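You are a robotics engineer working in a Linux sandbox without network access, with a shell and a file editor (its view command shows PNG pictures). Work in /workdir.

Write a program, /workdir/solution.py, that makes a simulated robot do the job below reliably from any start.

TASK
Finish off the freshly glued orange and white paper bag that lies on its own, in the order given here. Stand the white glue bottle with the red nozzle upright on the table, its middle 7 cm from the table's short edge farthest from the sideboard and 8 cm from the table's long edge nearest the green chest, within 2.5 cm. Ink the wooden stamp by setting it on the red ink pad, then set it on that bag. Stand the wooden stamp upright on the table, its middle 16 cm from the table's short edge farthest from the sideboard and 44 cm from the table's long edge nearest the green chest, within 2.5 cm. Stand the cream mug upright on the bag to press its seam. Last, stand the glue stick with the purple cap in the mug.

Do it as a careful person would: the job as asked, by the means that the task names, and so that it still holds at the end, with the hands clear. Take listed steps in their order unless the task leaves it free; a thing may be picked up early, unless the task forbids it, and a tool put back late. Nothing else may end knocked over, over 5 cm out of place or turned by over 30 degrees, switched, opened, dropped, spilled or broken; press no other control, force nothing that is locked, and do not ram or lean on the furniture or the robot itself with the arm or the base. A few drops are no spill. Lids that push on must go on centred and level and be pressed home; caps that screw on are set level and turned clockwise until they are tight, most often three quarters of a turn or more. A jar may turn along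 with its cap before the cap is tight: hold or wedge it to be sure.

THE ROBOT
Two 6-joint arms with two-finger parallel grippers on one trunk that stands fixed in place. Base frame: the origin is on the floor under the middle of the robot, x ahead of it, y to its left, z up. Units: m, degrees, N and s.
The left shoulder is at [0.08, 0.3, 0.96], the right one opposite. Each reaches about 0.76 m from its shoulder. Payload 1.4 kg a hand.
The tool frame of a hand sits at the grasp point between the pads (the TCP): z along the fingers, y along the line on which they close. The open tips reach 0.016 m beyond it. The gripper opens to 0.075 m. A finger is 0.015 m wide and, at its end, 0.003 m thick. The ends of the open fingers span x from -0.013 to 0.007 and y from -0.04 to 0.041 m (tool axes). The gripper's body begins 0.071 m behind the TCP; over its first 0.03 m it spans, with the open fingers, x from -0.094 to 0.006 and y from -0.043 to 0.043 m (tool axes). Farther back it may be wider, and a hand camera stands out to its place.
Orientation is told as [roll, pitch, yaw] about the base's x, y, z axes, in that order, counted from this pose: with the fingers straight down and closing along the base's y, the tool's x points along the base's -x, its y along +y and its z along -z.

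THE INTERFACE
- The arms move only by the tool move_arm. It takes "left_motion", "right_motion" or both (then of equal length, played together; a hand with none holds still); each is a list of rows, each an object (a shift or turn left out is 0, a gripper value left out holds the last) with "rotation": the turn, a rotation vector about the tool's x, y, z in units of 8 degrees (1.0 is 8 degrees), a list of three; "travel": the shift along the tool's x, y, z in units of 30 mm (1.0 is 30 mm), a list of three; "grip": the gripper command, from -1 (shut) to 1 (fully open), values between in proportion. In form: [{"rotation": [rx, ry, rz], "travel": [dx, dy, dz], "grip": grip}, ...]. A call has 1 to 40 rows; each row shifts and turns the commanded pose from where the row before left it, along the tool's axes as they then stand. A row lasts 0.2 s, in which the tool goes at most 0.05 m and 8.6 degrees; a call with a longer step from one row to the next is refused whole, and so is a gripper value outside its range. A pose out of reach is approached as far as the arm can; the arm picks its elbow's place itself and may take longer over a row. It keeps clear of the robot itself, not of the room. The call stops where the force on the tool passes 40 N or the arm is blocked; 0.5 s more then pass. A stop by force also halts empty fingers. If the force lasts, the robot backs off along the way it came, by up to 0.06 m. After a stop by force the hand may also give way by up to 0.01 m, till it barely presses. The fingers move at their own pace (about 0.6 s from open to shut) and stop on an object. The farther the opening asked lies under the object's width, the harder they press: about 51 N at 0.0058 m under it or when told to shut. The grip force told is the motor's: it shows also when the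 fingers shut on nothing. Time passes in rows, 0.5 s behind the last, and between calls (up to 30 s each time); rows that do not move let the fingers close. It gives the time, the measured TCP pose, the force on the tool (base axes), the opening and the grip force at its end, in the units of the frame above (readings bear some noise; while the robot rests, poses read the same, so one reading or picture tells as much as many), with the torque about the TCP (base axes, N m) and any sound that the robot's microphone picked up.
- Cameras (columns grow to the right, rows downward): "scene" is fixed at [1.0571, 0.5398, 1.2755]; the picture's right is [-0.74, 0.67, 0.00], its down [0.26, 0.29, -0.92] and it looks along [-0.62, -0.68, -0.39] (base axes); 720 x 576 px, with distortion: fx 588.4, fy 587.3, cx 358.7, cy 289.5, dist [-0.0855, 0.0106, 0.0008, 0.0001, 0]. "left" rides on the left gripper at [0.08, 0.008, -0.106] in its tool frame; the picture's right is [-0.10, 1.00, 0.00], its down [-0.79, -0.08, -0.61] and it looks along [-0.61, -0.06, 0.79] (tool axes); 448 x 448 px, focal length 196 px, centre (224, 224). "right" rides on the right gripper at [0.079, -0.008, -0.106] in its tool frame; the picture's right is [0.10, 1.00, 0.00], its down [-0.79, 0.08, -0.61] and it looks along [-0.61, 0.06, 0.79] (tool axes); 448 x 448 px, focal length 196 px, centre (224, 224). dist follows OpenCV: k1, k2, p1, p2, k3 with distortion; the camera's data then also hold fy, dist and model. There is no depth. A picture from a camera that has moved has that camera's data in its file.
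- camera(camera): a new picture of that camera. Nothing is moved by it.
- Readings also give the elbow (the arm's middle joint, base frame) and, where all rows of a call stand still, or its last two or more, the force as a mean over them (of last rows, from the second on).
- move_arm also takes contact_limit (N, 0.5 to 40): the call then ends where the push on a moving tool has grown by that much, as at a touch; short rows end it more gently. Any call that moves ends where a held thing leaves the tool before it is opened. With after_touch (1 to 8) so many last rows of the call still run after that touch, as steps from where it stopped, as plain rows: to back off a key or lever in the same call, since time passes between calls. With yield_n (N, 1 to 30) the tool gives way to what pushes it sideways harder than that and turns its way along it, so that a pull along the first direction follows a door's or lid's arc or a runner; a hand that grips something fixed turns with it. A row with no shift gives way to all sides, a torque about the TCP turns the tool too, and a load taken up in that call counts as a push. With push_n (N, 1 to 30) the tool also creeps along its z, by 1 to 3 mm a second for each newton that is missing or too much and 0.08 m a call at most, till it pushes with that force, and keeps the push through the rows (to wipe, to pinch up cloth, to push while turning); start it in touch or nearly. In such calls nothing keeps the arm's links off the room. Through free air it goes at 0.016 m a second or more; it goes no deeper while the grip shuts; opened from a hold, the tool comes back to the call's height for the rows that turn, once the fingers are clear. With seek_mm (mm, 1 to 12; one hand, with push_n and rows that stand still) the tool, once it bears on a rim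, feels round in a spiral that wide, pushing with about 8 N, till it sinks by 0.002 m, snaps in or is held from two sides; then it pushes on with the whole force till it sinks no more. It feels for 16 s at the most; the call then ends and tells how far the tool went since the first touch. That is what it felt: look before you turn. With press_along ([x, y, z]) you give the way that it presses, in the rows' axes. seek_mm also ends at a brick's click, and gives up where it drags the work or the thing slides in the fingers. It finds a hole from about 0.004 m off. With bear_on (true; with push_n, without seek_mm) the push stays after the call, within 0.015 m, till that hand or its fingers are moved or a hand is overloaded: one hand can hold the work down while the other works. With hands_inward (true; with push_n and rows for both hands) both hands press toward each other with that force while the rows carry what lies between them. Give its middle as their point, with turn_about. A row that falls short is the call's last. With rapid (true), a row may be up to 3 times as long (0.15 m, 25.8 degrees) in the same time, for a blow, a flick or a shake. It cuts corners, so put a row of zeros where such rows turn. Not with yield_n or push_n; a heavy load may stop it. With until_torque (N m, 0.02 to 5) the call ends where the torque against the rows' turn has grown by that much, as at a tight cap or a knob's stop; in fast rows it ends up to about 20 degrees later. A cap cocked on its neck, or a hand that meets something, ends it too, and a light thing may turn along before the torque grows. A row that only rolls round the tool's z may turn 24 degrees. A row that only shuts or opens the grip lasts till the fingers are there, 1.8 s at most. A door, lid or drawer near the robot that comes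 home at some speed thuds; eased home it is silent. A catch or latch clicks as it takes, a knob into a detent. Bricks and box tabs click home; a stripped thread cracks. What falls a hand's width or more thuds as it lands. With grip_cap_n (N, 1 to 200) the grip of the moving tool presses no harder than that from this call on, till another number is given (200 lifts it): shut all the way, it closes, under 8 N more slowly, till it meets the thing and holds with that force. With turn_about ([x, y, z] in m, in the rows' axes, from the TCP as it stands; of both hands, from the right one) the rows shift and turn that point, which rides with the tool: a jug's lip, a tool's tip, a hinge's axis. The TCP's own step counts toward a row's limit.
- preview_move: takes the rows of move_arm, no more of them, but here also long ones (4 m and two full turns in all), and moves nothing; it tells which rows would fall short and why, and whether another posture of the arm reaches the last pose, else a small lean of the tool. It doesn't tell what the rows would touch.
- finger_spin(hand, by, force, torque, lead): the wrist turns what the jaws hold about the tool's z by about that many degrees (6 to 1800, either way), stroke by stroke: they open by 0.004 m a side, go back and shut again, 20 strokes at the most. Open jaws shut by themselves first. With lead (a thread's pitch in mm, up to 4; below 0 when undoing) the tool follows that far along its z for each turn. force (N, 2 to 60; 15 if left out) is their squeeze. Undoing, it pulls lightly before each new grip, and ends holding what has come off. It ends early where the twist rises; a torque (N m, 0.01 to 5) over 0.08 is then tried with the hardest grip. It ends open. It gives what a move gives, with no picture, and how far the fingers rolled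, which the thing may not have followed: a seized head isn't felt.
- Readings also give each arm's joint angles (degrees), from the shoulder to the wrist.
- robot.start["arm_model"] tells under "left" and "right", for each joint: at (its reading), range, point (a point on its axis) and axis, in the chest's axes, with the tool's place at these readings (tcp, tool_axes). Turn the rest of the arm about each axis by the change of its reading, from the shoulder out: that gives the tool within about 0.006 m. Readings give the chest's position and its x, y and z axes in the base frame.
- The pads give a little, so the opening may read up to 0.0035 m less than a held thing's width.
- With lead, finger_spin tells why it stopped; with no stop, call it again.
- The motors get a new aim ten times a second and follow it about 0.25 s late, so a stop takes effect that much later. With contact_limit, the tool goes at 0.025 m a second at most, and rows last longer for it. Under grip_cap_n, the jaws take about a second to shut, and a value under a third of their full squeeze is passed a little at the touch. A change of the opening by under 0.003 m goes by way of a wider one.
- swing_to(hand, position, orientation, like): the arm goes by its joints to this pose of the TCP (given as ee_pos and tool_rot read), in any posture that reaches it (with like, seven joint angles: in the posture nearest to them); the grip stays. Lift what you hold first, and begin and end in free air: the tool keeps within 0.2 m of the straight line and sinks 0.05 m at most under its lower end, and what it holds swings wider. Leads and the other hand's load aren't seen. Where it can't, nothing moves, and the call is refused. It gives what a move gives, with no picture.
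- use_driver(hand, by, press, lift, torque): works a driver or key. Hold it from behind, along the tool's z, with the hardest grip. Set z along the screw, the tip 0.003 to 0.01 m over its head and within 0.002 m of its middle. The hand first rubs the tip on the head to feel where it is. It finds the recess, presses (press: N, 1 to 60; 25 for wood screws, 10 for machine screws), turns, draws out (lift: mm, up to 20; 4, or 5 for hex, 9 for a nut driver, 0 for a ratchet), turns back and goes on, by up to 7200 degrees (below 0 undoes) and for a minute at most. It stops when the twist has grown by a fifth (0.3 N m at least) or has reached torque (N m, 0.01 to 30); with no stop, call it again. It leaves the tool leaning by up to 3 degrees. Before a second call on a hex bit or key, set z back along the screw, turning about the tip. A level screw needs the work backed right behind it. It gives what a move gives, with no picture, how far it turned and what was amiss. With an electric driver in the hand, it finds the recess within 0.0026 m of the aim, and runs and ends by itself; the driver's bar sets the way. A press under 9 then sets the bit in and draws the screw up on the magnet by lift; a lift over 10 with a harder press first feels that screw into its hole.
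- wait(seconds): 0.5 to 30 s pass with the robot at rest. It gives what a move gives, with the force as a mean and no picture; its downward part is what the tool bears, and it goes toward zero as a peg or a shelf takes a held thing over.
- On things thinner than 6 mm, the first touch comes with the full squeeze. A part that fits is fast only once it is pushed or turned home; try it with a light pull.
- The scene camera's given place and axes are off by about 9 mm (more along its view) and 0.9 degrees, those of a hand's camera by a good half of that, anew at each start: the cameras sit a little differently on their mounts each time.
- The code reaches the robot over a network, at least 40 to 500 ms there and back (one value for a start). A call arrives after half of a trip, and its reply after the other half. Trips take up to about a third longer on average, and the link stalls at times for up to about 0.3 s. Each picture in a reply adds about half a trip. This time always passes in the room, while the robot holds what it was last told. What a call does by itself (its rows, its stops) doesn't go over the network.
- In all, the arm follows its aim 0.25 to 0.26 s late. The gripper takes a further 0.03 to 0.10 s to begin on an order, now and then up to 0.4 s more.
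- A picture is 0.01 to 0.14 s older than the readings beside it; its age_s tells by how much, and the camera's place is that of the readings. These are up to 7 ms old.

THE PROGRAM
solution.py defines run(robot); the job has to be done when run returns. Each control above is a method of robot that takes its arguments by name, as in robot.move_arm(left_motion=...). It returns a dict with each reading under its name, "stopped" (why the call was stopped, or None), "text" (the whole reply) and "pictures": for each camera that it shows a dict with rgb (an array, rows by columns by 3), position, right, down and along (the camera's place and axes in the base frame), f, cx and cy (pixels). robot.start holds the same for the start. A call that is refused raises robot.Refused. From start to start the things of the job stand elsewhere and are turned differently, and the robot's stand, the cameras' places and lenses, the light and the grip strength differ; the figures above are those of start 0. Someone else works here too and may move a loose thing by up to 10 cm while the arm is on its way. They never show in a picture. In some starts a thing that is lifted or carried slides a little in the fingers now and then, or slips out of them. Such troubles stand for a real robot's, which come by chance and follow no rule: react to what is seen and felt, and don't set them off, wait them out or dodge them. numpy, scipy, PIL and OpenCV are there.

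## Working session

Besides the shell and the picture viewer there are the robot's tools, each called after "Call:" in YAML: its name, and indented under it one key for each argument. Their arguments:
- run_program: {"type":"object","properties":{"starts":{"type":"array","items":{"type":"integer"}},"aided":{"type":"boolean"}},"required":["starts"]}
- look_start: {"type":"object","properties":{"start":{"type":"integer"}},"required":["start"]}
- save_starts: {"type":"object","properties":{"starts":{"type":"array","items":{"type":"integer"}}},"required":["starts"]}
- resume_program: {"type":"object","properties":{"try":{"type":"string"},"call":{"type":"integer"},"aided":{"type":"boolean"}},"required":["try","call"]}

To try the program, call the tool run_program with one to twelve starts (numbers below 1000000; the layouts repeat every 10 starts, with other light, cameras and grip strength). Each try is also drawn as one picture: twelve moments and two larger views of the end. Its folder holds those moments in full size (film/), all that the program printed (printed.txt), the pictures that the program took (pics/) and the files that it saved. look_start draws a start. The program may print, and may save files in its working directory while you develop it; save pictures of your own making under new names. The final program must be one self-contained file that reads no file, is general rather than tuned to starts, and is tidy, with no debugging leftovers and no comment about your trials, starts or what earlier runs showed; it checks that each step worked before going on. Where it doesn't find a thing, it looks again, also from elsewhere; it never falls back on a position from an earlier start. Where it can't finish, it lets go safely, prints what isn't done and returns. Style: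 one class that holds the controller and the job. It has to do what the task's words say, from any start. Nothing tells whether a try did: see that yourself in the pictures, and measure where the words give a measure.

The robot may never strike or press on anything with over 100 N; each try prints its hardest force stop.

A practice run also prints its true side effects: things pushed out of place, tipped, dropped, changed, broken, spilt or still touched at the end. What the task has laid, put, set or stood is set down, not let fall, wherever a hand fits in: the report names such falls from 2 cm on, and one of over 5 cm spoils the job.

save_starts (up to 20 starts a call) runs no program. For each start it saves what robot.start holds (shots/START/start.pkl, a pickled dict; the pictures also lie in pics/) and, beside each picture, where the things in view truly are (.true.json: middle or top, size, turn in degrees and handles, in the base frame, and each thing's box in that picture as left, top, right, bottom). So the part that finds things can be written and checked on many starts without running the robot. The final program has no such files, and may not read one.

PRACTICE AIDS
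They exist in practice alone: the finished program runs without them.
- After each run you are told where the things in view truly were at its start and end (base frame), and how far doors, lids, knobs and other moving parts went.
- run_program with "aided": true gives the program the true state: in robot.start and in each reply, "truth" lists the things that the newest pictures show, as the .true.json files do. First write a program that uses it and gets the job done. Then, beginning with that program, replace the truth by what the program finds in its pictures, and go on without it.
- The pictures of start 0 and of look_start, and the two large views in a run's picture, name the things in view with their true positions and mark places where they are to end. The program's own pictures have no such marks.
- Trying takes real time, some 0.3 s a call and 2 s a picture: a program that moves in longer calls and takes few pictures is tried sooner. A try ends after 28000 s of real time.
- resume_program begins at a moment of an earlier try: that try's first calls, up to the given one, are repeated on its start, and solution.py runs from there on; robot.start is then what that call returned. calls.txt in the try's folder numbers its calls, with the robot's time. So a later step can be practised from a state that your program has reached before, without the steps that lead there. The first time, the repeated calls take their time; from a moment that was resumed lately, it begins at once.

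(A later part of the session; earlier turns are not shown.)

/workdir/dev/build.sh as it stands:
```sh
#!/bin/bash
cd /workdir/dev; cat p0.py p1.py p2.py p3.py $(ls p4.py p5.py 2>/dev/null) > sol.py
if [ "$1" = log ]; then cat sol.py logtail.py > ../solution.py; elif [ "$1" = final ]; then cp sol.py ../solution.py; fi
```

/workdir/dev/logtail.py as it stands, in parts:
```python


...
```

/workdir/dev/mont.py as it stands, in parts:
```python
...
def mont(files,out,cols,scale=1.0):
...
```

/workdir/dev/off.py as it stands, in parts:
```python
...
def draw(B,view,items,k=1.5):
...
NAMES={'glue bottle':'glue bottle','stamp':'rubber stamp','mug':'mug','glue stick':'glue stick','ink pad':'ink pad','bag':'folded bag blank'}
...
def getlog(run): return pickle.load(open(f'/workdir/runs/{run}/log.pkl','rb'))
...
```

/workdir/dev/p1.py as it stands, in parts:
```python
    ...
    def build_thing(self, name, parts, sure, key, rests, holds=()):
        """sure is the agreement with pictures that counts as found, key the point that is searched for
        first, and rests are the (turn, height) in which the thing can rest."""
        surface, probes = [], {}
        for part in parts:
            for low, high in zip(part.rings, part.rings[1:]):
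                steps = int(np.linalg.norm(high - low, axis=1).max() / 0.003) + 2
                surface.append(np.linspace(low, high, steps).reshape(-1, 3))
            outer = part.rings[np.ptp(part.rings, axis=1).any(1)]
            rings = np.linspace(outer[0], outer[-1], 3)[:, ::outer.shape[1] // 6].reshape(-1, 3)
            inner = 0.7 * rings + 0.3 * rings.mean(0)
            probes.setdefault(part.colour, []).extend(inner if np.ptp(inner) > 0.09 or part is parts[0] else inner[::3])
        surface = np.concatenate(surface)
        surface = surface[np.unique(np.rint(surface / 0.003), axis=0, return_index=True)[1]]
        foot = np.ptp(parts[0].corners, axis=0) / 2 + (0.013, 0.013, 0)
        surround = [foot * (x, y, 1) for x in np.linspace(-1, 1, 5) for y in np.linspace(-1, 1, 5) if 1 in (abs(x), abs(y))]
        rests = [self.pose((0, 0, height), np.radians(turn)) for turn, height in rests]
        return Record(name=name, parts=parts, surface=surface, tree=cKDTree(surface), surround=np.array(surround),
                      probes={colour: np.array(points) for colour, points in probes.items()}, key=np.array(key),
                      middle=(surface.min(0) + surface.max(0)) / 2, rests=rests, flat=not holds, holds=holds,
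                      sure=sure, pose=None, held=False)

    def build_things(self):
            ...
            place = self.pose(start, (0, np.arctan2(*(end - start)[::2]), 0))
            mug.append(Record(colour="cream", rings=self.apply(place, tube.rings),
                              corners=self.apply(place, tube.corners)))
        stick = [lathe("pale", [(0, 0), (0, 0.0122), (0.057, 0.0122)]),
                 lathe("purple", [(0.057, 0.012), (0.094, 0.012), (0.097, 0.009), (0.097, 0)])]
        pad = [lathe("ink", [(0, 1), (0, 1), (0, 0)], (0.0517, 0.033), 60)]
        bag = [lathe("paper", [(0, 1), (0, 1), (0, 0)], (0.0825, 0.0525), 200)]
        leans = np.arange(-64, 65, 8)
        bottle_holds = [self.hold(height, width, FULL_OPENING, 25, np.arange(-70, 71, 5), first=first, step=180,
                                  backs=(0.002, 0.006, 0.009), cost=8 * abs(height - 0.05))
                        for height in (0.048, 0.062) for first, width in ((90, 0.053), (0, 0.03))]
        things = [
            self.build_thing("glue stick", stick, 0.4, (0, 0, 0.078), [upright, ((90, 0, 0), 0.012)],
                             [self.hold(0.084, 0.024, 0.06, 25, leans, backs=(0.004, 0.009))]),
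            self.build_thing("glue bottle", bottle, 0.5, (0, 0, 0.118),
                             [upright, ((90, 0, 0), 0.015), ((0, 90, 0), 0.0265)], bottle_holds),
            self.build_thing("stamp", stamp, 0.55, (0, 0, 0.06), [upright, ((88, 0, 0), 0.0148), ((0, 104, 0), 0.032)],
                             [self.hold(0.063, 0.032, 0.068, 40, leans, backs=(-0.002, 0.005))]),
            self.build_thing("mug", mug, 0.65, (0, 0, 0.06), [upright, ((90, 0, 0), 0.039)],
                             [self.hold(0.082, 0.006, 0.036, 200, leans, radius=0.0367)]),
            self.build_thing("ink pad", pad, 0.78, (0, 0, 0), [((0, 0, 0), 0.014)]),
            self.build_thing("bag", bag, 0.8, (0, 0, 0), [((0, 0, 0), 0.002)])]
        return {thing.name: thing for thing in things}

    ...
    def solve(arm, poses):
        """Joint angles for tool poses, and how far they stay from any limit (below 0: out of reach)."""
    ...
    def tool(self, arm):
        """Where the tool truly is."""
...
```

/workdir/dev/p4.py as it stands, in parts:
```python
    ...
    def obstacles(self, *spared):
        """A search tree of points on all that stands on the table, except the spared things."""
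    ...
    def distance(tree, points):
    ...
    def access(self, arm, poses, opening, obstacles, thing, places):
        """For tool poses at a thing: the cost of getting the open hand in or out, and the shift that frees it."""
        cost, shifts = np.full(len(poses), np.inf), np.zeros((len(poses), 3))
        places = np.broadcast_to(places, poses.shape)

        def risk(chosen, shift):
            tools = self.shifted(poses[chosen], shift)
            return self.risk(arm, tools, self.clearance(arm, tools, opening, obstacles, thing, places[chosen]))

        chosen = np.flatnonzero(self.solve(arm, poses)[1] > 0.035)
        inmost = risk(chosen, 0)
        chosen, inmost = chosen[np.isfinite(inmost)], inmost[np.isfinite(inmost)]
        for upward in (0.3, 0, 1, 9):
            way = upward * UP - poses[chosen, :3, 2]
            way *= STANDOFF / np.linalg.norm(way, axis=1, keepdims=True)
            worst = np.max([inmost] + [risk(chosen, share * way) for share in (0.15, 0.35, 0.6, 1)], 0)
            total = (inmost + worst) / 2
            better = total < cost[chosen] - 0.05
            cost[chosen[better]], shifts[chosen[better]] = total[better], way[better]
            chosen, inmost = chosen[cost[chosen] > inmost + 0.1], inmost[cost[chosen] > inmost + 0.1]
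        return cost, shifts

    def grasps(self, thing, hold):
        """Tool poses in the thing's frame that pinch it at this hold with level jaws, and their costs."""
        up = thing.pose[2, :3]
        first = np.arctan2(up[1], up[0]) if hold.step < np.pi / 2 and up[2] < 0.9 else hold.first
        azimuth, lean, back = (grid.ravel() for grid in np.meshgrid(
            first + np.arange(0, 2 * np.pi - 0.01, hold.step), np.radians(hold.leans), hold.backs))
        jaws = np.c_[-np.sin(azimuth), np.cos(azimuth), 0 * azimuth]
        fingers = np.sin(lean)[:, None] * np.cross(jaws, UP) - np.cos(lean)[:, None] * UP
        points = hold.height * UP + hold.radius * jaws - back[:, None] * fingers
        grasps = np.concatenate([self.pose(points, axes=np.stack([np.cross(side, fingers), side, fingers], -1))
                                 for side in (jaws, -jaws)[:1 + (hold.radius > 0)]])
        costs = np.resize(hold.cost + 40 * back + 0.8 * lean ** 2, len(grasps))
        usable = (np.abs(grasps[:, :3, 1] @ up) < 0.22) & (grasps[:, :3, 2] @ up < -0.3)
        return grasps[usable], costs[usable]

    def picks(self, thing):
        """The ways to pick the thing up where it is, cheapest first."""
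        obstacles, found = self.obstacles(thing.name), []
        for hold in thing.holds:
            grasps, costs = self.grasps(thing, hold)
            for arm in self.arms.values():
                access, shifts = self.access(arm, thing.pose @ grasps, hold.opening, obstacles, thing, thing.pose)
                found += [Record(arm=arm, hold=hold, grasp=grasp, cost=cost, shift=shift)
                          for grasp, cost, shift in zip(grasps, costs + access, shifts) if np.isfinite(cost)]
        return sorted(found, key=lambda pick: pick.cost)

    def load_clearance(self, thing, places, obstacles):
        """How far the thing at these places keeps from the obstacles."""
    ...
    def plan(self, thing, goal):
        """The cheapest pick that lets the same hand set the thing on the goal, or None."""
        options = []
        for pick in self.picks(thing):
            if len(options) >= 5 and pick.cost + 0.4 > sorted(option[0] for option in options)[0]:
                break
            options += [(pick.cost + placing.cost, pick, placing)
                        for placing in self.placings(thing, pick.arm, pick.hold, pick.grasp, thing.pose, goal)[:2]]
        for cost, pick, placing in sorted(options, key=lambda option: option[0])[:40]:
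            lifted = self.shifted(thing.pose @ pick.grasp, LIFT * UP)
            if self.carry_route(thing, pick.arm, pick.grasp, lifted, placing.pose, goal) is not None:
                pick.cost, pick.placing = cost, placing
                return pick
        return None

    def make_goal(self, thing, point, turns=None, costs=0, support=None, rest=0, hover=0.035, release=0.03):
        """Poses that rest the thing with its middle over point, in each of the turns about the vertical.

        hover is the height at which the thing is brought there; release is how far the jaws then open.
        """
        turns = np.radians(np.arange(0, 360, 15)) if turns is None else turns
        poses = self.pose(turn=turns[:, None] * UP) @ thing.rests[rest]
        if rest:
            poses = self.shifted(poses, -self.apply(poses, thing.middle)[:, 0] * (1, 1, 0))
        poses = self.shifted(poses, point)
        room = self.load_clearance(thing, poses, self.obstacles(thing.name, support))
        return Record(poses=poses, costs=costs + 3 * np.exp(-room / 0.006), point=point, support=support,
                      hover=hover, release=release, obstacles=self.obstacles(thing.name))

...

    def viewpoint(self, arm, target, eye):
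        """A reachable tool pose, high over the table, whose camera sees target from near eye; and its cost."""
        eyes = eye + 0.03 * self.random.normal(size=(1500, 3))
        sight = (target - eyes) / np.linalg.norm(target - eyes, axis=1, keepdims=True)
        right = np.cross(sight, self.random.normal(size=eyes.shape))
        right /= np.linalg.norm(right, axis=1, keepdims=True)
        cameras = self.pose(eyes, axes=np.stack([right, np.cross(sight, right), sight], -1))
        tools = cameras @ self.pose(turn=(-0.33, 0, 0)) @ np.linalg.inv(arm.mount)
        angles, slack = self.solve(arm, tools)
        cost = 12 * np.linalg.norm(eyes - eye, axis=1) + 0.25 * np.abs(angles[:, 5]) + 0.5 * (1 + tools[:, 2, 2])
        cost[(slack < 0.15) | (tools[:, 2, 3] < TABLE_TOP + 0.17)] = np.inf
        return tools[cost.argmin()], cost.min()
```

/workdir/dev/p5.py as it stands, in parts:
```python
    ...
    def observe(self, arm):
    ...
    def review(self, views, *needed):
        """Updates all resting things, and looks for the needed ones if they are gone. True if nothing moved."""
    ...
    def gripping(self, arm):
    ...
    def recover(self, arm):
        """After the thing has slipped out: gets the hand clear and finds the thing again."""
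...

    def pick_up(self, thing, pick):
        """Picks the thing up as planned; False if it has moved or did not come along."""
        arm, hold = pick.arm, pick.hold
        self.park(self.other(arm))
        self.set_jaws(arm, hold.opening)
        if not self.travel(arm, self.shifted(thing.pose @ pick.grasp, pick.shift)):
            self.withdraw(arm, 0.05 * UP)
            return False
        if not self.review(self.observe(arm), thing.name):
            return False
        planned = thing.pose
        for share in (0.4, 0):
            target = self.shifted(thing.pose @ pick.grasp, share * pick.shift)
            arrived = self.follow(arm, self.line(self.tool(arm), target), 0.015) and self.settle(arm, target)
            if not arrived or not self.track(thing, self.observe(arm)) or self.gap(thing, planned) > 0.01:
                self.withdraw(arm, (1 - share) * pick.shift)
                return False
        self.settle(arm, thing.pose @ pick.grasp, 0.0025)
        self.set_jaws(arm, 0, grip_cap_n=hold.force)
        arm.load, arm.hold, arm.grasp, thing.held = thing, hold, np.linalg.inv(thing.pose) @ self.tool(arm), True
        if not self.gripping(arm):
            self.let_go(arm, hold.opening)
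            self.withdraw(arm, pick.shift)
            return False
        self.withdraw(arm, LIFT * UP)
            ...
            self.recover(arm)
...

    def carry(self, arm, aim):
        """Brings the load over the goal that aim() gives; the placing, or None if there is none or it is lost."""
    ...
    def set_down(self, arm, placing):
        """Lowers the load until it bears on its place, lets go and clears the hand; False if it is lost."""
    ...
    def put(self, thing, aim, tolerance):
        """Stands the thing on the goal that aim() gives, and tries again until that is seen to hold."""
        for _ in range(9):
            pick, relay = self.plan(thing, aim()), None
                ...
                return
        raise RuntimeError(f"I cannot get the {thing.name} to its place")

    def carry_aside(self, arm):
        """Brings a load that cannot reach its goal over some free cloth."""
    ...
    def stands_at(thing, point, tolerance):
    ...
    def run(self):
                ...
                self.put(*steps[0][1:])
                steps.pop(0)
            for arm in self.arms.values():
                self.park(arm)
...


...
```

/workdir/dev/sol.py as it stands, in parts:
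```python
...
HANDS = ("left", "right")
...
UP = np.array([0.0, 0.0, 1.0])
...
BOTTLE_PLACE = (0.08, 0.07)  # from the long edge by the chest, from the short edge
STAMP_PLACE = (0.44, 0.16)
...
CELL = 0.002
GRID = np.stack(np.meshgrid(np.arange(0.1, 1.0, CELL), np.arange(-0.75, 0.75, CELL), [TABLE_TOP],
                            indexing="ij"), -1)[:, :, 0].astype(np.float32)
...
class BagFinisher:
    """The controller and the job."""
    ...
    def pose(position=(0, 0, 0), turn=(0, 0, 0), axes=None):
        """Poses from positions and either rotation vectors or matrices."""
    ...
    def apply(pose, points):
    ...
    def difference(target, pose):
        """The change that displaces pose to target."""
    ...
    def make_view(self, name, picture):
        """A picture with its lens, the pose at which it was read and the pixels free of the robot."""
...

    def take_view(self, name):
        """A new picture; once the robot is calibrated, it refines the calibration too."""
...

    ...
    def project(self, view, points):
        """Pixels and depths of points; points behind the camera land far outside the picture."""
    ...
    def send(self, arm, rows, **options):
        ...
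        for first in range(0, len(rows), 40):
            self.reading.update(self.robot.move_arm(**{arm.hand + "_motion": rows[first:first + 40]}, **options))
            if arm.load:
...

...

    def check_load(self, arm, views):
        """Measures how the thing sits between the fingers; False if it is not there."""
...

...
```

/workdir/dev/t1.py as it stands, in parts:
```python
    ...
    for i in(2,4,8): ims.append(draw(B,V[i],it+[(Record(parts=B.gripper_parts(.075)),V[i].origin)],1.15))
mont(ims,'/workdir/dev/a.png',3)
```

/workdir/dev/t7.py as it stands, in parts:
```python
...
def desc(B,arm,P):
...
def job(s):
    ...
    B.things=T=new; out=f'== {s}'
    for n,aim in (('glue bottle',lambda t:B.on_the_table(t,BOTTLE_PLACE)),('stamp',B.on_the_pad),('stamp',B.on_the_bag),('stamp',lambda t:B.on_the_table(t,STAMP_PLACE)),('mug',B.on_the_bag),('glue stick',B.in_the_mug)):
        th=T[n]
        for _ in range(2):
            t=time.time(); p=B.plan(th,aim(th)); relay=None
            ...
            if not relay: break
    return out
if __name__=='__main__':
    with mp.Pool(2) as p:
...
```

```bash
cd /workdir/dev; python - <<'E'
s=open('p4.py').read()
a=s.index('        room = self.load_clearance(thing, poses, self.obstacles(thing.name, support))'); b=s.index('    def viewpoint')
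s=s[:a]+'''        inward = self.apply(np.linalg.inv(self.table) @ poses, thing.parts[0].corners)[..., :2].min((1, 2))
        room = np.minimum(self.load_clearance(thing, poses, self.obstacles(thing.name, support)), inward - 0.012)
        costs = np.where(room > 0.004, costs + 3 * np.exp(-np.abs(room) / 0.008), np.inf)
        return Record(poses=poses[np.isfinite(costs)], costs=costs[np.isfinite(costs)], point=point,
                      hover=hover, release=release, obstacles=self.obstacles(thing.name))

    def free_spots(self, thing):
        """Points of bare cloth with room for the thing, the roomiest and handiest first."""
        spots = GRID[::5, ::5].astype(float)
        on_table = self.apply(np.linalg.inv(self.table), spots)[..., :2]
        room = cv2.distanceTransform(np.uint8(self.cloth), cv2.DIST_L2, 5)[::5, ::5] * CELL
        room = np.min([room, self.distance(self.obstacles(thing.name), spots + 0.02 * UP), on_table.min(-1) - 0.01], 0)
        for name, place in (("glue bottle", BOTTLE_PLACE), ("stamp", STAMP_PLACE)):
            if name != thing.name:
                room = np.minimum(room, np.linalg.norm(on_table - place, axis=-1) - 0.06)
        reach = np.min([np.linalg.norm(spots[..., :2] - arm.base[:2], axis=-1) for arm in self.arms.values()], 0)
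        merit = np.minimum(room, 0.05) - 0.15 * np.abs(reach - 0.4)
        chosen = []
        for spot in spots[room > 0.025][np.argsort(-merit[room > 0.025])]:
            if len(chosen) < 7 and all(np.linalg.norm(spot - other) > 0.05 for other in chosen):
                chosen.append(spot)
        return chosen

    def suppose(self, thing, pose, planner):
        """What the planner gives if the thing is at pose, or is not there at all."""
        actual, thing.pose = thing.pose, pose
        result, thing.pose = planner(), actual
        return result

    def plan_aside(self, thing, onward):
        """A pick that takes the thing to bare cloth, so that the onward planner then finds a way; or None."""
        if not self.picks(thing):
            return None
        lying = int(np.argmax([abs(rest[2, :3] @ thing.pose[2, :3]) for rest in thing.rests]))
        for rest, spot in itertools.product(sorted({0, lying}), self.free_spots(thing)):
            for turns in np.radians(np.arange(0, 360, 15)).reshape(6 if rest else 1, -1):
                goal = self.make_goal(thing, spot, turns, rest=rest)
                pick = self.plan(thing, goal)
                if pick and self.suppose(thing, pick.placing.pose, onward):
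                    pick.aside = goal
                    return pick
        return None

    def plan_next(self, thing, aim):
        """The next pick on the way to the goal: straight there, by way of bare cloth, or of what is in the way."""
        def direct():
            return self.plan(thing, aim())

        def anyhow():
            return direct() or self.plan_aside(thing, direct)

        pick = anyhow()
        others = [other for other in self.things.values() if other is not thing and not (other.flat or other.placed)]
        for other in sorted(others, key=lambda other: np.linalg.norm(other.pose[:3, 3] - thing.pose[:3, 3])):
            if not pick and self.suppose(other, None, anyhow):
                pick = self.plan_aside(other, anyhow)
        if not pick:
            raise RuntimeError(f"I see no way to get the {thing.name} to its place")
        return pick

'''+s[b:]
s=s.replace('Record(arm=arm, hold=hold, grasp=grasp, cost=cost, shift=shift)','Record(thing=thing, arm=arm, hold=hold, grasp=grasp, cost=cost, shift=shift, aside=None)')
s=s.replace('''        for pick in self.picks(thing):
            if len(options) >= 5''','''        for pick in self.picks(thing) if len(goal.poses) else []:
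            if len(options) >= 5''')
s=s.replace('''        chosen = np.flatnonzero(self.solve(arm, poses)[1] > 0.035)
''','''        chosen = np.flatnonzero(self.solve(arm, poses)[1] > 0.035)
        if not len(chosen):
            return cost, shifts
''').replace('''        for upward in (0.3, 0, 1, 9):
''','''        for upward in (0.3, 0, 1, 9):
            if not len(chosen):
                break
''')
open('p4.py','w').write(s)
s=open('p1.py').read()
s=s.replace('sure=sure, pose=None, held=False','sure=sure, pose=None, held=False, placed=False').replace('pad, 0.78','pad, 0.72').replace('stick, 0.4,','stick, 0.5,')
open('p1.py','w').write(s)
s=open('p5.py').read()
a=s.index('        for _ in range(9):'); b=s.index('        raise RuntimeError(f"I cannot get the')
s=s[:a]+'''        for _ in range(12):
            pick = self.plan_next(thing, aim)
            arm = pick.arm
            if not self.pick_up(pick):
                continue
            placing = self.carry(arm, (lambda: pick.aside) if pick.aside else aim)
            if placing is None and self.gripping(arm):
                placing = self.carry_aside(arm)
            if placing is None or not self.set_down(arm, placing):
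                self.recover(arm)
                continue
            self.review(self.observe(arm), pick.thing.name)
            if self.stands_at(thing, aim().point, tolerance):
                return
'''+s[b:]
s=s.replace('def pick_up(self, thing, pick):','def pick_up(self, pick):').replace('arm, hold = pick.arm, pick.hold\n','thing, arm, hold = pick.thing, pick.arm, pick.hold\n')
s=s.replace('''                steps.pop(0)
''','''                thing = steps.pop(0)[1]
                thing.placed = all(step[1] is not thing for step in steps)
''')
open('p5.py','w').write(s)
s=open('t7.py').read()
a=s.index('        for _ in range(2):'); b=s.index('    return out')
s=s[:a]+'''        for _ in range(4):
            t=time.time()
            try: p=B.plan_next(th,lambda:aim(th))
            except RuntimeError as e: out+=f'\\n {n} FAIL picks {len(B.picks(th))} t{time.time()-t:.0f}'; th.pose=aim(th).poses[0]; break
            m=p.thing
            if p.cost>2.6 or p.aside or time.time()-t>9: out+=f'\\n {m.name[-5:]} {p.arm.hand[0]} c{p.cost:.1f} h{p.grasp[2,3]*1000:.0f} '+desc(B,p.arm,m.pose@p.grasp)+' > '+desc(B,p.arm,p.placing.pose@p.grasp)+f' t{time.time()-t:.0f}'+(f' ASIDE {p.aside.point*100}' if p.aside else '')
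            m.pose=p.placing.pose
            if not p.aside: break
'''+s[b:]
open('t7.py','w').write(s)
E
./build.sh; export OMP_NUM_THREADS=1 OPENBLAS_NUM_THREADS=1; timeout 550 python t7.py
```

```text
== 0
 stamp l c3.9 h66 lean56@0 j6=14 sl0.10 > lean56@-61 j6=-23 sl0.07 t0
 mug r c2.9 h82 lean48@21 j6=-13 sl0.08 > lean48@90 j6=-50 sl0.70 t2
 stick r c2.4 h93 lean16@-6 j6=9 sl0.35 > lean16@30 j6=8 sl0.48 t9
== 1
 stick l c2.8 h92 lean32@-34 j6=-14 sl0.32 > lean32@-45 j6=-27 sl0.60 t4
== 2
 ottle l c3.3 h66 lean30@2 j6=-105 sl0.17 > lean60@-45 j6=12 sl0.58 t1
 stick r c2.4 h93 lean16@43 j6=-13 sl0.60 > lean16@60 j6=-11 sl0.49 t13
== 3
 stick r c2.4 h93 lean16@-11 j6=5 sl0.50 > lean16@30 j6=6 sl0.60 t11
== 4
 stamp r c3.8 h66 lean56@-1 j6=19 sl0.04 > lean56@59 j6=-31 sl0.22 t0
 mug r c2.7 h82 lean48@-24 j6=14 sl0.10 > lean48@60 j6=-31 sl0.72 t2
 stick r c2.4 h93 lean16@-18 j6=19 sl0.45 > lean16@15 j6=16 sl0.54 t10
== 5
 stamp r c2.7 h66 lean48@60 j6=-12 sl0.69 > lean48@-0 j6=14 sl0.11 t3
 stick r c2.4 h93 lean16@6 j6=3 sl0.37 > lean16@45 j6=2 sl0.47 t10
== 8
 glue bottle FAIL picks 0 t0
 stick r c2.3 h93 lean8@88 j6=-73 sl0.57 > lean8@135 j6=-82 sl0.57 t11
== 9
 stick r c2.6 h92 lean24@-1 j6=6 sl0.30 > lean24@45 j6=-2 sl0.63 t5
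== 11
 stick l c2.8 h92 lean32@-27 j6=-7 sl0.33 > lean32@-60 j6=-43 sl0.67 t4
== 16
```

```bash
cd /workdir/dev; sed -i 's/np.arange(-70, 71, 5), first=first/np.arange(-110, 111, 5), first=first/' p1.py; sed -i 's/hold.cost + 40 \* back + 0.8 \* lean \*\* 2/hold.cost + 40 * back + 0.8 * np.minimum(lean ** 2, 1)/' p4.py; ./build.sh; export OMP_NUM_THREADS=1 OPENBLAS_NUM_THREADS=1; timeout 550 python t7.py 8 2
cat >> logtail.py <<'E'
def _wrap(name):
    f = getattr(BagFinisher, name)
    def g(self, *a, **k):
        t0 = _time.time(); n0 = len(self.robot.log); r = f(self, *a, **k)
        info = {'n0': n0, 'n': len(self.robot.log), 'name': name, 'time': _time.time() - t0,
                'poses': {n: None if t.pose is None else t.pose.copy() for n, t in self.things.items()},
                'tools': {h: self.tool(x) for h, x in self.arms.items()}, 'table': self.table,
                'grasps': {h: x.grasp if x.load else None for h, x in self.arms.items()},
                'thing': next((x.name for x in a if hasattr(x, 'surface')), None)}
        if name == 'plan_next': info['r'] = dict(thing=r.thing.name, hand=r.arm.hand, cost=r.cost, grasp=r.grasp, shift=r.shift, place=r.placing.pose, aside=r.aside is not None)
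        elif name == 'take_view': info['r'] = dict(cam=a[0], pose=r.pose.copy(), origin=r.origin.copy(), matched=any(v is r for v in self.matched), free=np.packbits(r.free > 0))
        elif name == 'carry': info['r'] = r and r.pose
        elif name == 'settle': info['r'] = self.difference(a[1], self.tool(a[0]))
        else: info['r'] = r
        if name != 'fit' or a[0].name != 'fingers': self.robot.log[0].setdefault('notes', []).append(info)
        return r
    setattr(BagFinisher, name, g)
for _n in ('survey plan_next take_view fit search track review check_load pick_up carry set_down recover settle put find travel stands_at_').split():
    if hasattr(BagFinisher, _n): _wrap(_n)
E
./build.sh log
cat > rep.py <<'E'
from off import *
def mm(v): return str((np.asarray(v)*1000).round().astype(int)).replace('  ',' ')
def report(run,verbose=1,lo=0,hi=10**6):
    log=getlog(run); notes=log[0].get('notes',[]); ev=[]
    for i,e in enumerate(log):
        if e['call']=='move_arm':
            h='left' if 'left_motion' in e['args'] else 'right'; rows=e['args'][h+'_motion']
            if e['stopped']: ev.append((i+1,0,f"STOP {h} {e['stopped']} F{e[h+'_force']}"))
            elif 'grip' in rows[0] and verbose: ev.append((i+1,0,f"grip {h[0]} w{e[h+'_grip_width']*1000:.1f} f{e[h+'_finger_force']} F{e[h+'_force']}"))
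            for k in e:
                if 'sound' in k or 'heard' in k: ev.append((i+1,0,f'{k} {e[k]}'))
    fits=[]
    for n in notes:
        nm,r=n['name'],n['r']; s=None
        if nm=='fit': fits.append((n['thing'],r[1])); continue
        if nm=='plan_next':
            z=(n['poses'][r['thing']]@r['grasp'])[:3,2]; z2=(r['place']@r['grasp'])[:3,2]
            s=f"PLAN {r['thing']} {r['hand']} c{r['cost']:.1f} lean{np.degrees(np.arccos(-z[2])):.0f}>{np.degrees(np.arccos(-z2[2])):.0f} aside={r['aside']} t{n['time']:.0f}"
        elif nm in('pick_up','set_down','review','travel') and not r: s=f'{nm} FALSE'
        elif nm=='carry' and r is None: s='carry NONE'
        elif nm in('recover','find'): s=f"{nm} {n['thing']} "+str([round(float(q or 0),2) for t,q in fits[-6:]]) if n['n']>25 else None
        elif nm=='search' and n['n']>25: s=f"search {n['thing']} {r[1]:.2f} was "+str([round(float(q or 0),2) for t,q in fits if t==n['thing']][:1])
        elif nm=='track' and not r: s=f"track {n['thing']} FALSE"
        elif nm=='check_load' and verbose:
            h=[h for h in HANDS if n['grasps'][h] is not None][0]; G=n['grasps'][h]
            s=f"load {r} q{[round(float(q or 0),2) for t,q in fits]} G{mm(G[:3,3])} lean{np.degrees(np.arccos(-G[2,2])):.0f} roll{np.degrees(np.arcsin(G[2,1])):.0f} w{[e for e in log[:n['n']] if e['call']=='move_arm'][-1][h+'_grip_width']*1000:.1f}"
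        elif nm=='settle' and verbose>1: s=f"settle x{n['n']-n['n0']} {mm(r[:3])} {np.degrees(r[3:])}"
        elif nm=='take_view' and verbose>1 and r['cam']!='scene' and n['n']>25 and not r['matched']: s='unmatched'
        if verbose>1 and nm in('track',) and r and n['n']>25: s=f"  track {n['thing']} {[round(float(q or 0),2) for t,q in fits][:1]}"  if verbose>2 else None
        if verbose and nm in('check_load','review','put'):
            tr=[e for e in log[:n['n']] if 'truth' in e][-3:]; T={t['name']:t for e in tr for t in e['truth']} if tr and isinstance(tr[-1]['truth'],list) else {}
            if nm!='review':
                th=n['thing'] or [x for x in notes if x['name']=='plan_next' and x['n']<=n['n']][-1]['r']['thing']
                if NAMES[th] in T:
                    t=T[NAMES[th]]; P=n['poses'][th]; c={'glue bottle':(0,0,.0495),'stamp':(0,0,.039),'mug':(.019,0,.0475),'glue stick':(0,0,.0485)}[th]
                    s=(s or f'PUT {th}')+f" | err{mm(BagFinisher.apply(P,np.array(c))[0]-t['centre'])} tilt est{np.degrees(np.arccos(min(P[2,2],1))):.0f} true{t['tilt']} foot{t['foot_top_z'][0]}"
        if nm in('track','check_load','find','review','take_view'): fits=[]
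        if s: ev.append((n['n'],1,s))
    for i,_,s in sorted(ev,key=lambda e:e[:2]):
        if lo<=i<=hi: print(i-1,s)
def pics(run,idx,out='/workdir/dev/a.png',cols=4,k=1):
    log=getlog(run); notes=log[0]['notes']; B=BagFinisher(Record(start=log[0])); ims=[]
    for i in idx:
        n=[n for n in notes if n['name']=='take_view' and n['n']==i+1][0]; cam=n['r']['cam']
        later=[m for m in notes if m['n']>=i+1 and m['name'] in('check_load','track','review','find')]; m=[x for x in later if x['n']==later[0]['n']][-1] if later else n
        v=B.make_view(cam,log[i]['pictures'][cam]); v.pose=n['r']['pose']; v.rgb=np.uint8(255*(v.rgb/255.)**.75)
        im=draw(B,v,[(B.things[t],p) for t,p in m['poses'].items()],k if cam!='scene' else k*1.3)
        if cam=='scene':
            h=max(HANDS,key=lambda h:-m['tools'][h][2,3]); c=B.project(v,m['tools'][h][:3,3][None])[0][0]*k*1.3; S=int(448*k)
            x,y=int(np.clip(c[0]-S/2,0,im.shape[1]-S)),int(np.clip(c[1]-S/2,0,im.shape[0]-S)); im=im[y:y+S,x:x+S].copy()
        cv2.putText(im,str(i),(4,18),0,.6,(0,255,255),2); ims.append(im)
    mont(ims,out,cols)
def cams(run): return [(i,e['args']['camera'][0]) for i,e in enumerate(getlog(run)) if e['call']=='camera']
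if __name__=='__main__':
    a=sys.argv
    if a[1]=='pics':
        idx=[i for i,c in cams(a[2]) if int(a[3])<=i<=int(a[4]) and (len(a)<6 or (c=='s')==(a[5]=='s'))][:12]; pics(a[2],idx,k=.85)
    else: report(a[1],*[int(x) for x in a[2:]])
E
```

```text
== 8
 stick l c1.4 h87 lean48@-62 j6=-3 sl0.27 > lean48@30 j6=28 sl0.68 t8 ASIDE [49. 30. 75.]
 ottle r c5.2 h63 lean3@19 j6=9 sl0.69 > lean5@15 j6=32 sl0.20 t2 ASIDE [37.  6. 75.]
 ottle r c2.6 h52 lean45@15 j6=31 sl0.55 > lean45@105 j6=46 sl0.70 t1
 stick l c2.4 h93 lean16@-0 j6=-0 sl0.44 > lean16@-45 j6=12 sl0.48 t11
== 2
 ottle l c3.2 h66 lean30@2 j6=-105 sl0.17 > lean60@-45 j6=12 sl0.58 t1
 stick r c2.4 h93 lean16@43 j6=-13 sl0.60 > lean16@60 j6=-11 sl0.49 t13
```

Call:
run_program:
  starts: [7]
  aided: true

```text
start 7: the program ran to its end; ended at 497 s after 284 calls; force stops 0; side effects: none; picture: runs/006_start7/film.png
truly, at the start (base frame, m): glue bottle middle [0.353, -0.238, 0.765], turned -87.0 degrees; rubber stamp middle [0.704, 0.064, 0.789], turned 0.0 degrees; ink pad top [0.603, -0.023, 0.764], turned -90.0 degrees; folded bag blank middle [0.329, -0.047, 0.751], its own corners [[0.298, 0.037, 0.751], [0.295, -0.112, 0.751], [0.28, -0.125, 0.751], [0.284, 0.038, 0.751]], 49% lying open; mug middle [0.689, -0.252, 0.797], turned 162.0 degrees; glue stick middle [0.49, -0.283, 0.798], turned -23.0 degrees; pressed-flat bag blank middle [0.372, 0.299, 0.754], its own corners [[0.467, 0.281, 0.754], [0.348, 0.393, 0.754], [0.277, 0.317, 0.754], [0.397, 0.206, 0.754]], 100% lying open; printed sheet middle [0.38, 0.256, 0.752], its own corners [[0.283, 0.377, 0.752], [0.252, 0.17, 0.752], [0.477, 0.136, 0.752], [0.508, 0.343, 0.751]], 100% lying open; printed sheet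 middle [0.376, 0.252, 0.753], its own corners [[0.276, 0.371, 0.753], [0.25, 0.162, 0.753], [0.476, 0.134, 0.753], [0.502, 0.343, 0.753]], 100% lying open; printed sheet middle [0.375, 0.254, 0.753], its own corners [[0.276, 0.372, 0.753], [0.248, 0.164, 0.753], [0.474, 0.135, 0.752], [0.502, 0.343, 0.752]], 100% lying open; printed sheet middle [0.378, 0.251, 0.752], its own corners [[0.277, 0.369, 0.752], [0.253, 0.16, 0.752], [0.479, 0.134, 0.752], [0.503, 0.343, 0.752]], 100% lying open; drink sachet middle [0.441, 0.414, 0.798], turned -91.0 degrees; printed sheet middle [0.369, 0.244, 0.75], its own corners [[0.264, 0.358, 0.75], [0.247, 0.149, 0.75], [0.474, 0.131, 0.75], [0.491, 0.34, 0.75]], 100% lying open; drink sachet middle [0.44, 0.412, 0.789], turned -94.0 degrees; plain sheet middle [0.363, 0.433, 0.808], its own corners [[0.238, 0.411, 0.797], [0.427, 0.322, 0.811], [0.489, 0.455, 0.799], [0.299, 0.544, 0.812]], 100% lying open; pressed-flat bag blank middle [0.42, 0.206, 0.761], its own corners [[0.324, 0.213, 0.763], [0.455, 0.117, 0.762], [0.516, 0.2, 0.757], [0.385, 0.296, 0.758]], 100% lying open
truly, at the end (base frame, m): glue bottle middle [0.319, -0.23, 0.799], turned 180.0 degrees; rubber stamp middle [0.685, -0.148, 0.789], turned -76.0 degrees; ink pad top [0.603, -0.022, 0.764], turned -90.0 degrees; folded bag blank middle [0.33, -0.047, 0.75], its own corners [[0.303, 0.038, 0.751], [0.293, -0.11, 0.751], [0.277, -0.123, 0.751], [0.289, 0.039, 0.751]], 50% lying open; mug middle [0.332, -0.058, 0.798], turned -126.0 degrees; glue stick middle [0.345, -0.04, 0.806], turned -27.0 degrees; plain sheet middle [0.363, 0.433, 0.808], its own corners [[0.238, 0.411, 0.797], [0.427, 0.322, 0.811], [0.489, 0.455, 0.799], [0.299, 0.544, 0.812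]], 100% lying open; cracker pack middle [0.378, 0.505, 0.777], turned -15.0 degrees; drink sachet middle [0.441, 0.414, 0.798], turned -91.0 degrees; drink sachet middle [0.44, 0.412, 0.789], turned -94.0 degrees; drink sachet middle [0.439, 0.414, 0.781], turned -88.0 degrees; drink sachet middle [0.438, 0.412, 0.773], turned -91.0 degrees; wafer pack middle [0.452, 0.52, 0.77], turned -25.0 degrees; glue nozzle middle [0.319, -0.23, 0.868], turned to 0.0 degrees (shut 0.0, open 180.0); wooden bowl middle [0.46, 0.502, 0.781], turned -90.0 degrees; glue cap middle [0.319, -0.23, 0.849], turned 180.0 degrees
truly, parts that move: glue nozzle turns from 0 (shut) to 180 (open) degrees: -0 at the start, -0 to -0 on the way, 0 at the end
calls 285 real 1470
```

```bash
cd /workdir; ls dev runs; wc -l dev/p*.py dev/logtail.py; cat dev/rep.py; cat dev/build.sh
```

```text
dev:
a.png
b.png
build.sh
bundle.py
c.png
elev.py
explore_tail.py
fake.py
kin.py
lag.py
lib.py
logtail.py
mont.py
off.py
p0.py
p1.py
p2.py
p3.py
p4.py
p5.py
reg.py
rep.py
sol.py
t1.py
t2.py
t3.py
t4.py
t5.py
t6.py
t7.py

runs:
002_start1
003_start7
004_start16
004_start7
005_start0
005_start1
005_start11
005_start16
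005_start2
005_start3
005_start4
005_start5
005_start8
005_start9
006_start7
  120 dev/p0.py
  225 dev/p1.py
  274 dev/p2.py
  269 dev/p3.py
  237 dev/p4.py
  331 dev/p5.py
   47 dev/logtail.py
 1503 total
from off import *
def mm(v): return str((np.asarray(v)*1000).round().astype(int)).replace('  ',' ')
def report(run,verbose=1,lo=0,hi=10**6):
    log=getlog(run); notes=log[0].get('notes',[]); ev=[]
    for i,e in enumerate(log):
        if e['call']=='move_arm':
            h='left' if 'left_motion' in e['args'] else 'right'; rows=e['args'][h+'_motion']
            if e['stopped']: ev.append((i+1,0,f"STOP {h} {e['stopped']} F{e[h+'_force']}"))
            elif 'grip' in rows[0] and verbose: ev.append((i+1,0,f"grip {h[0]} w{e[h+'_grip_width']*1000:.1f} f{e[h+'_finger_force']} F{e[h+'_force']}"))
            for k in e:
                if 'sound' in k or 'heard' in k: ev.append((i+1,0,f'{k} {e[k]}'))
    fits=[]
    for n in notes:
        nm,r=n['name'],n['r']; s=None
        if nm=='fit': fits.append((n['thing'],r[1])); continue
        if nm=='plan_next':
            z=(n['poses'][r['thing']]@r['grasp'])[:3,2]; z2=(r['place']@r['grasp'])[:3,2]
            s=f"PLAN {r['thing']} {r['hand']} c{r['cost']:.1f} lean{np.degrees(np.arccos(-z[2])):.0f}>{np.degrees(np.arccos(-z2[2])):.0f} aside={r['aside']} t{n['time']:.0f}"
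        elif nm in('pick_up','set_down','review','travel') and not r: s=f'{nm} FALSE'
        elif nm=='carry' and r is None: s='carry NONE'
        elif nm in('recover','find'): s=f"{nm} {n['thing']} "+str([round(float(q or 0),2) for t,q in fits[-6:]]) if n['n']>25 else None
        elif nm=='search' and n['n']>25: s=f"search {n['thing']} {r[1]:.2f} was "+str([round(float(q or 0),2) for t,q in fits if t==n['thing']][:1])
        elif nm=='track' and not r: s=f"track {n['thing']} FALSE"
        elif nm=='check_load' and verbose:
            h=[h for h in HANDS if n['grasps'][h] is not None][0]; G=n['grasps'][h]
            s=f"load {r} q{[round(float(q or 0),2) for t,q in fits]} G{mm(G[:3,3])} lean{np.degrees(np.arccos(-G[2,2])):.0f} roll{np.degrees(np.arcsin(G[2,1])):.0f} w{[e for e in log[:n['n']] if e['call']=='move_arm'][-1][h+'_grip_width']*1000:.1f}"
        elif nm=='settle' and verbose>1: s=f"settle x{n['n']-n['n0']} {mm(r[:3])} {np.degrees(r[3:])}"
        elif nm=='take_view' and verbose>1 and r['cam']!='scene' and n['n']>25 and not r['matched']: s='unmatched'
        if verbose>1 and nm in('track',) and r and n['n']>25: s=f"  track {n['thing']} {[round(float(q or 0),2) for t,q in fits][:1]}"  if verbose>2 else None
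        if verbose and nm in('check_load','review','put'):
            tr=[e for e in log[:n['n']] if 'truth' in e][-3:]; T={t['name']:t for e in tr for t in e['truth']} if tr and isinstance(tr[-1]['truth'],list) else {}
            if nm!='review':
                th=n['thing'] or [x for x in notes if x['name']=='plan_next' and x['n']<=n['n']][-1]['r']['thing']
                if NAMES[th] in T:
                    t=T[NAMES[th]]; P=n['poses'][th]; c={'glue bottle':(0,0,.0495),'stamp':(0,0,.039),'mug':(.019,0,.0475),'glue stick':(0,0,.0485)}[th]
                    s=(s or f'PUT {th}')+f" | err{mm(BagFinisher.apply(P,np.array(c))[0]-t['centre'])} tilt est{np.degrees(np.arccos(min(P[2,2],1))):.0f} true{t['tilt']} foot{t['foot_top_z'][0]}"
        if nm in('track','check_load','find','review','take_view'): fits=[]
        if s: ev.append((n['n'],1,s))
    for i,_,s in sorted(ev,key=lambda e:e[:2]):
        if lo<=i<=hi: print(i-1,s)
def pics(run,idx,out='/workdir/dev/a.png',cols=4,k=1):
    log=getlog(run); notes=log[0]['notes']; B=BagFinisher(Record(start=log[0])); ims=[]
    for i in idx:
        n=[n for n in notes if n['name']=='take_view' and n['n']==i+1][0]; cam=n['r']['cam']
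        later=[m for m in notes if m['n']>=i+1 and m['name'] in('check_load','track','review','find')]; m=[x for x in later if x['n']==later[0]['n']][-1] if later else n
        v=B.make_view(cam,log[i]['pictures'][cam]); v.pose=n['r']['pose']; v.rgb=np.uint8(255*(v.rgb/255.)**.75)
        im=draw(B,v,[(B.things[t],p) for t,p in m['poses'].items()],k if cam!='scene' else k*1.3)
        if cam=='scene':
            h=max(HANDS,key=lambda h:-m['tools'][h][2,3]); c=B.project(v,m['tools'][h][:3,3][None])[0][0]*k*1.3; S=int(448*k)
            x,y=int(np.clip(c[0]-S/2,0,im.shape[1]-S)),int(np.clip(c[1]-S/2,0,im.shape[0]-S)); im=im[y:y+S,x:x+S].copy()
        cv2.putText(im,str(i),(4,18),0,.6,(0,255,255),2); ims.append(im)
    mont(ims,out,cols)
def cams(run): return [(i,e['args']['camera'][0]) for i,e in enumerate(getlog(run)) if e['call']=='camera']
if __name__=='__main__':
    a=sys.argv
    if a[1]=='pics':
        idx=[i for i,c in cams(a[2]) if int(a[3])<=i<=int(a[4]) and (len(a)<6 or (c=='s')==(a[5]=='s'))][:12]; pics(a[2],idx,k=.85)
    else: report(a[1],*[int(x) for x in a[2:]])
#!/bin/bash
cd /workdir/dev; cat p0.py p1.py p2.py p3.py $(ls p4.py p5.py 2>/dev/null) > sol.py
if [ "$1" = log ]; then cat sol.py logtail.py > ../solution.py; elif [ "$1" = final ]; then cp sol.py ../solution.py; fi
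```

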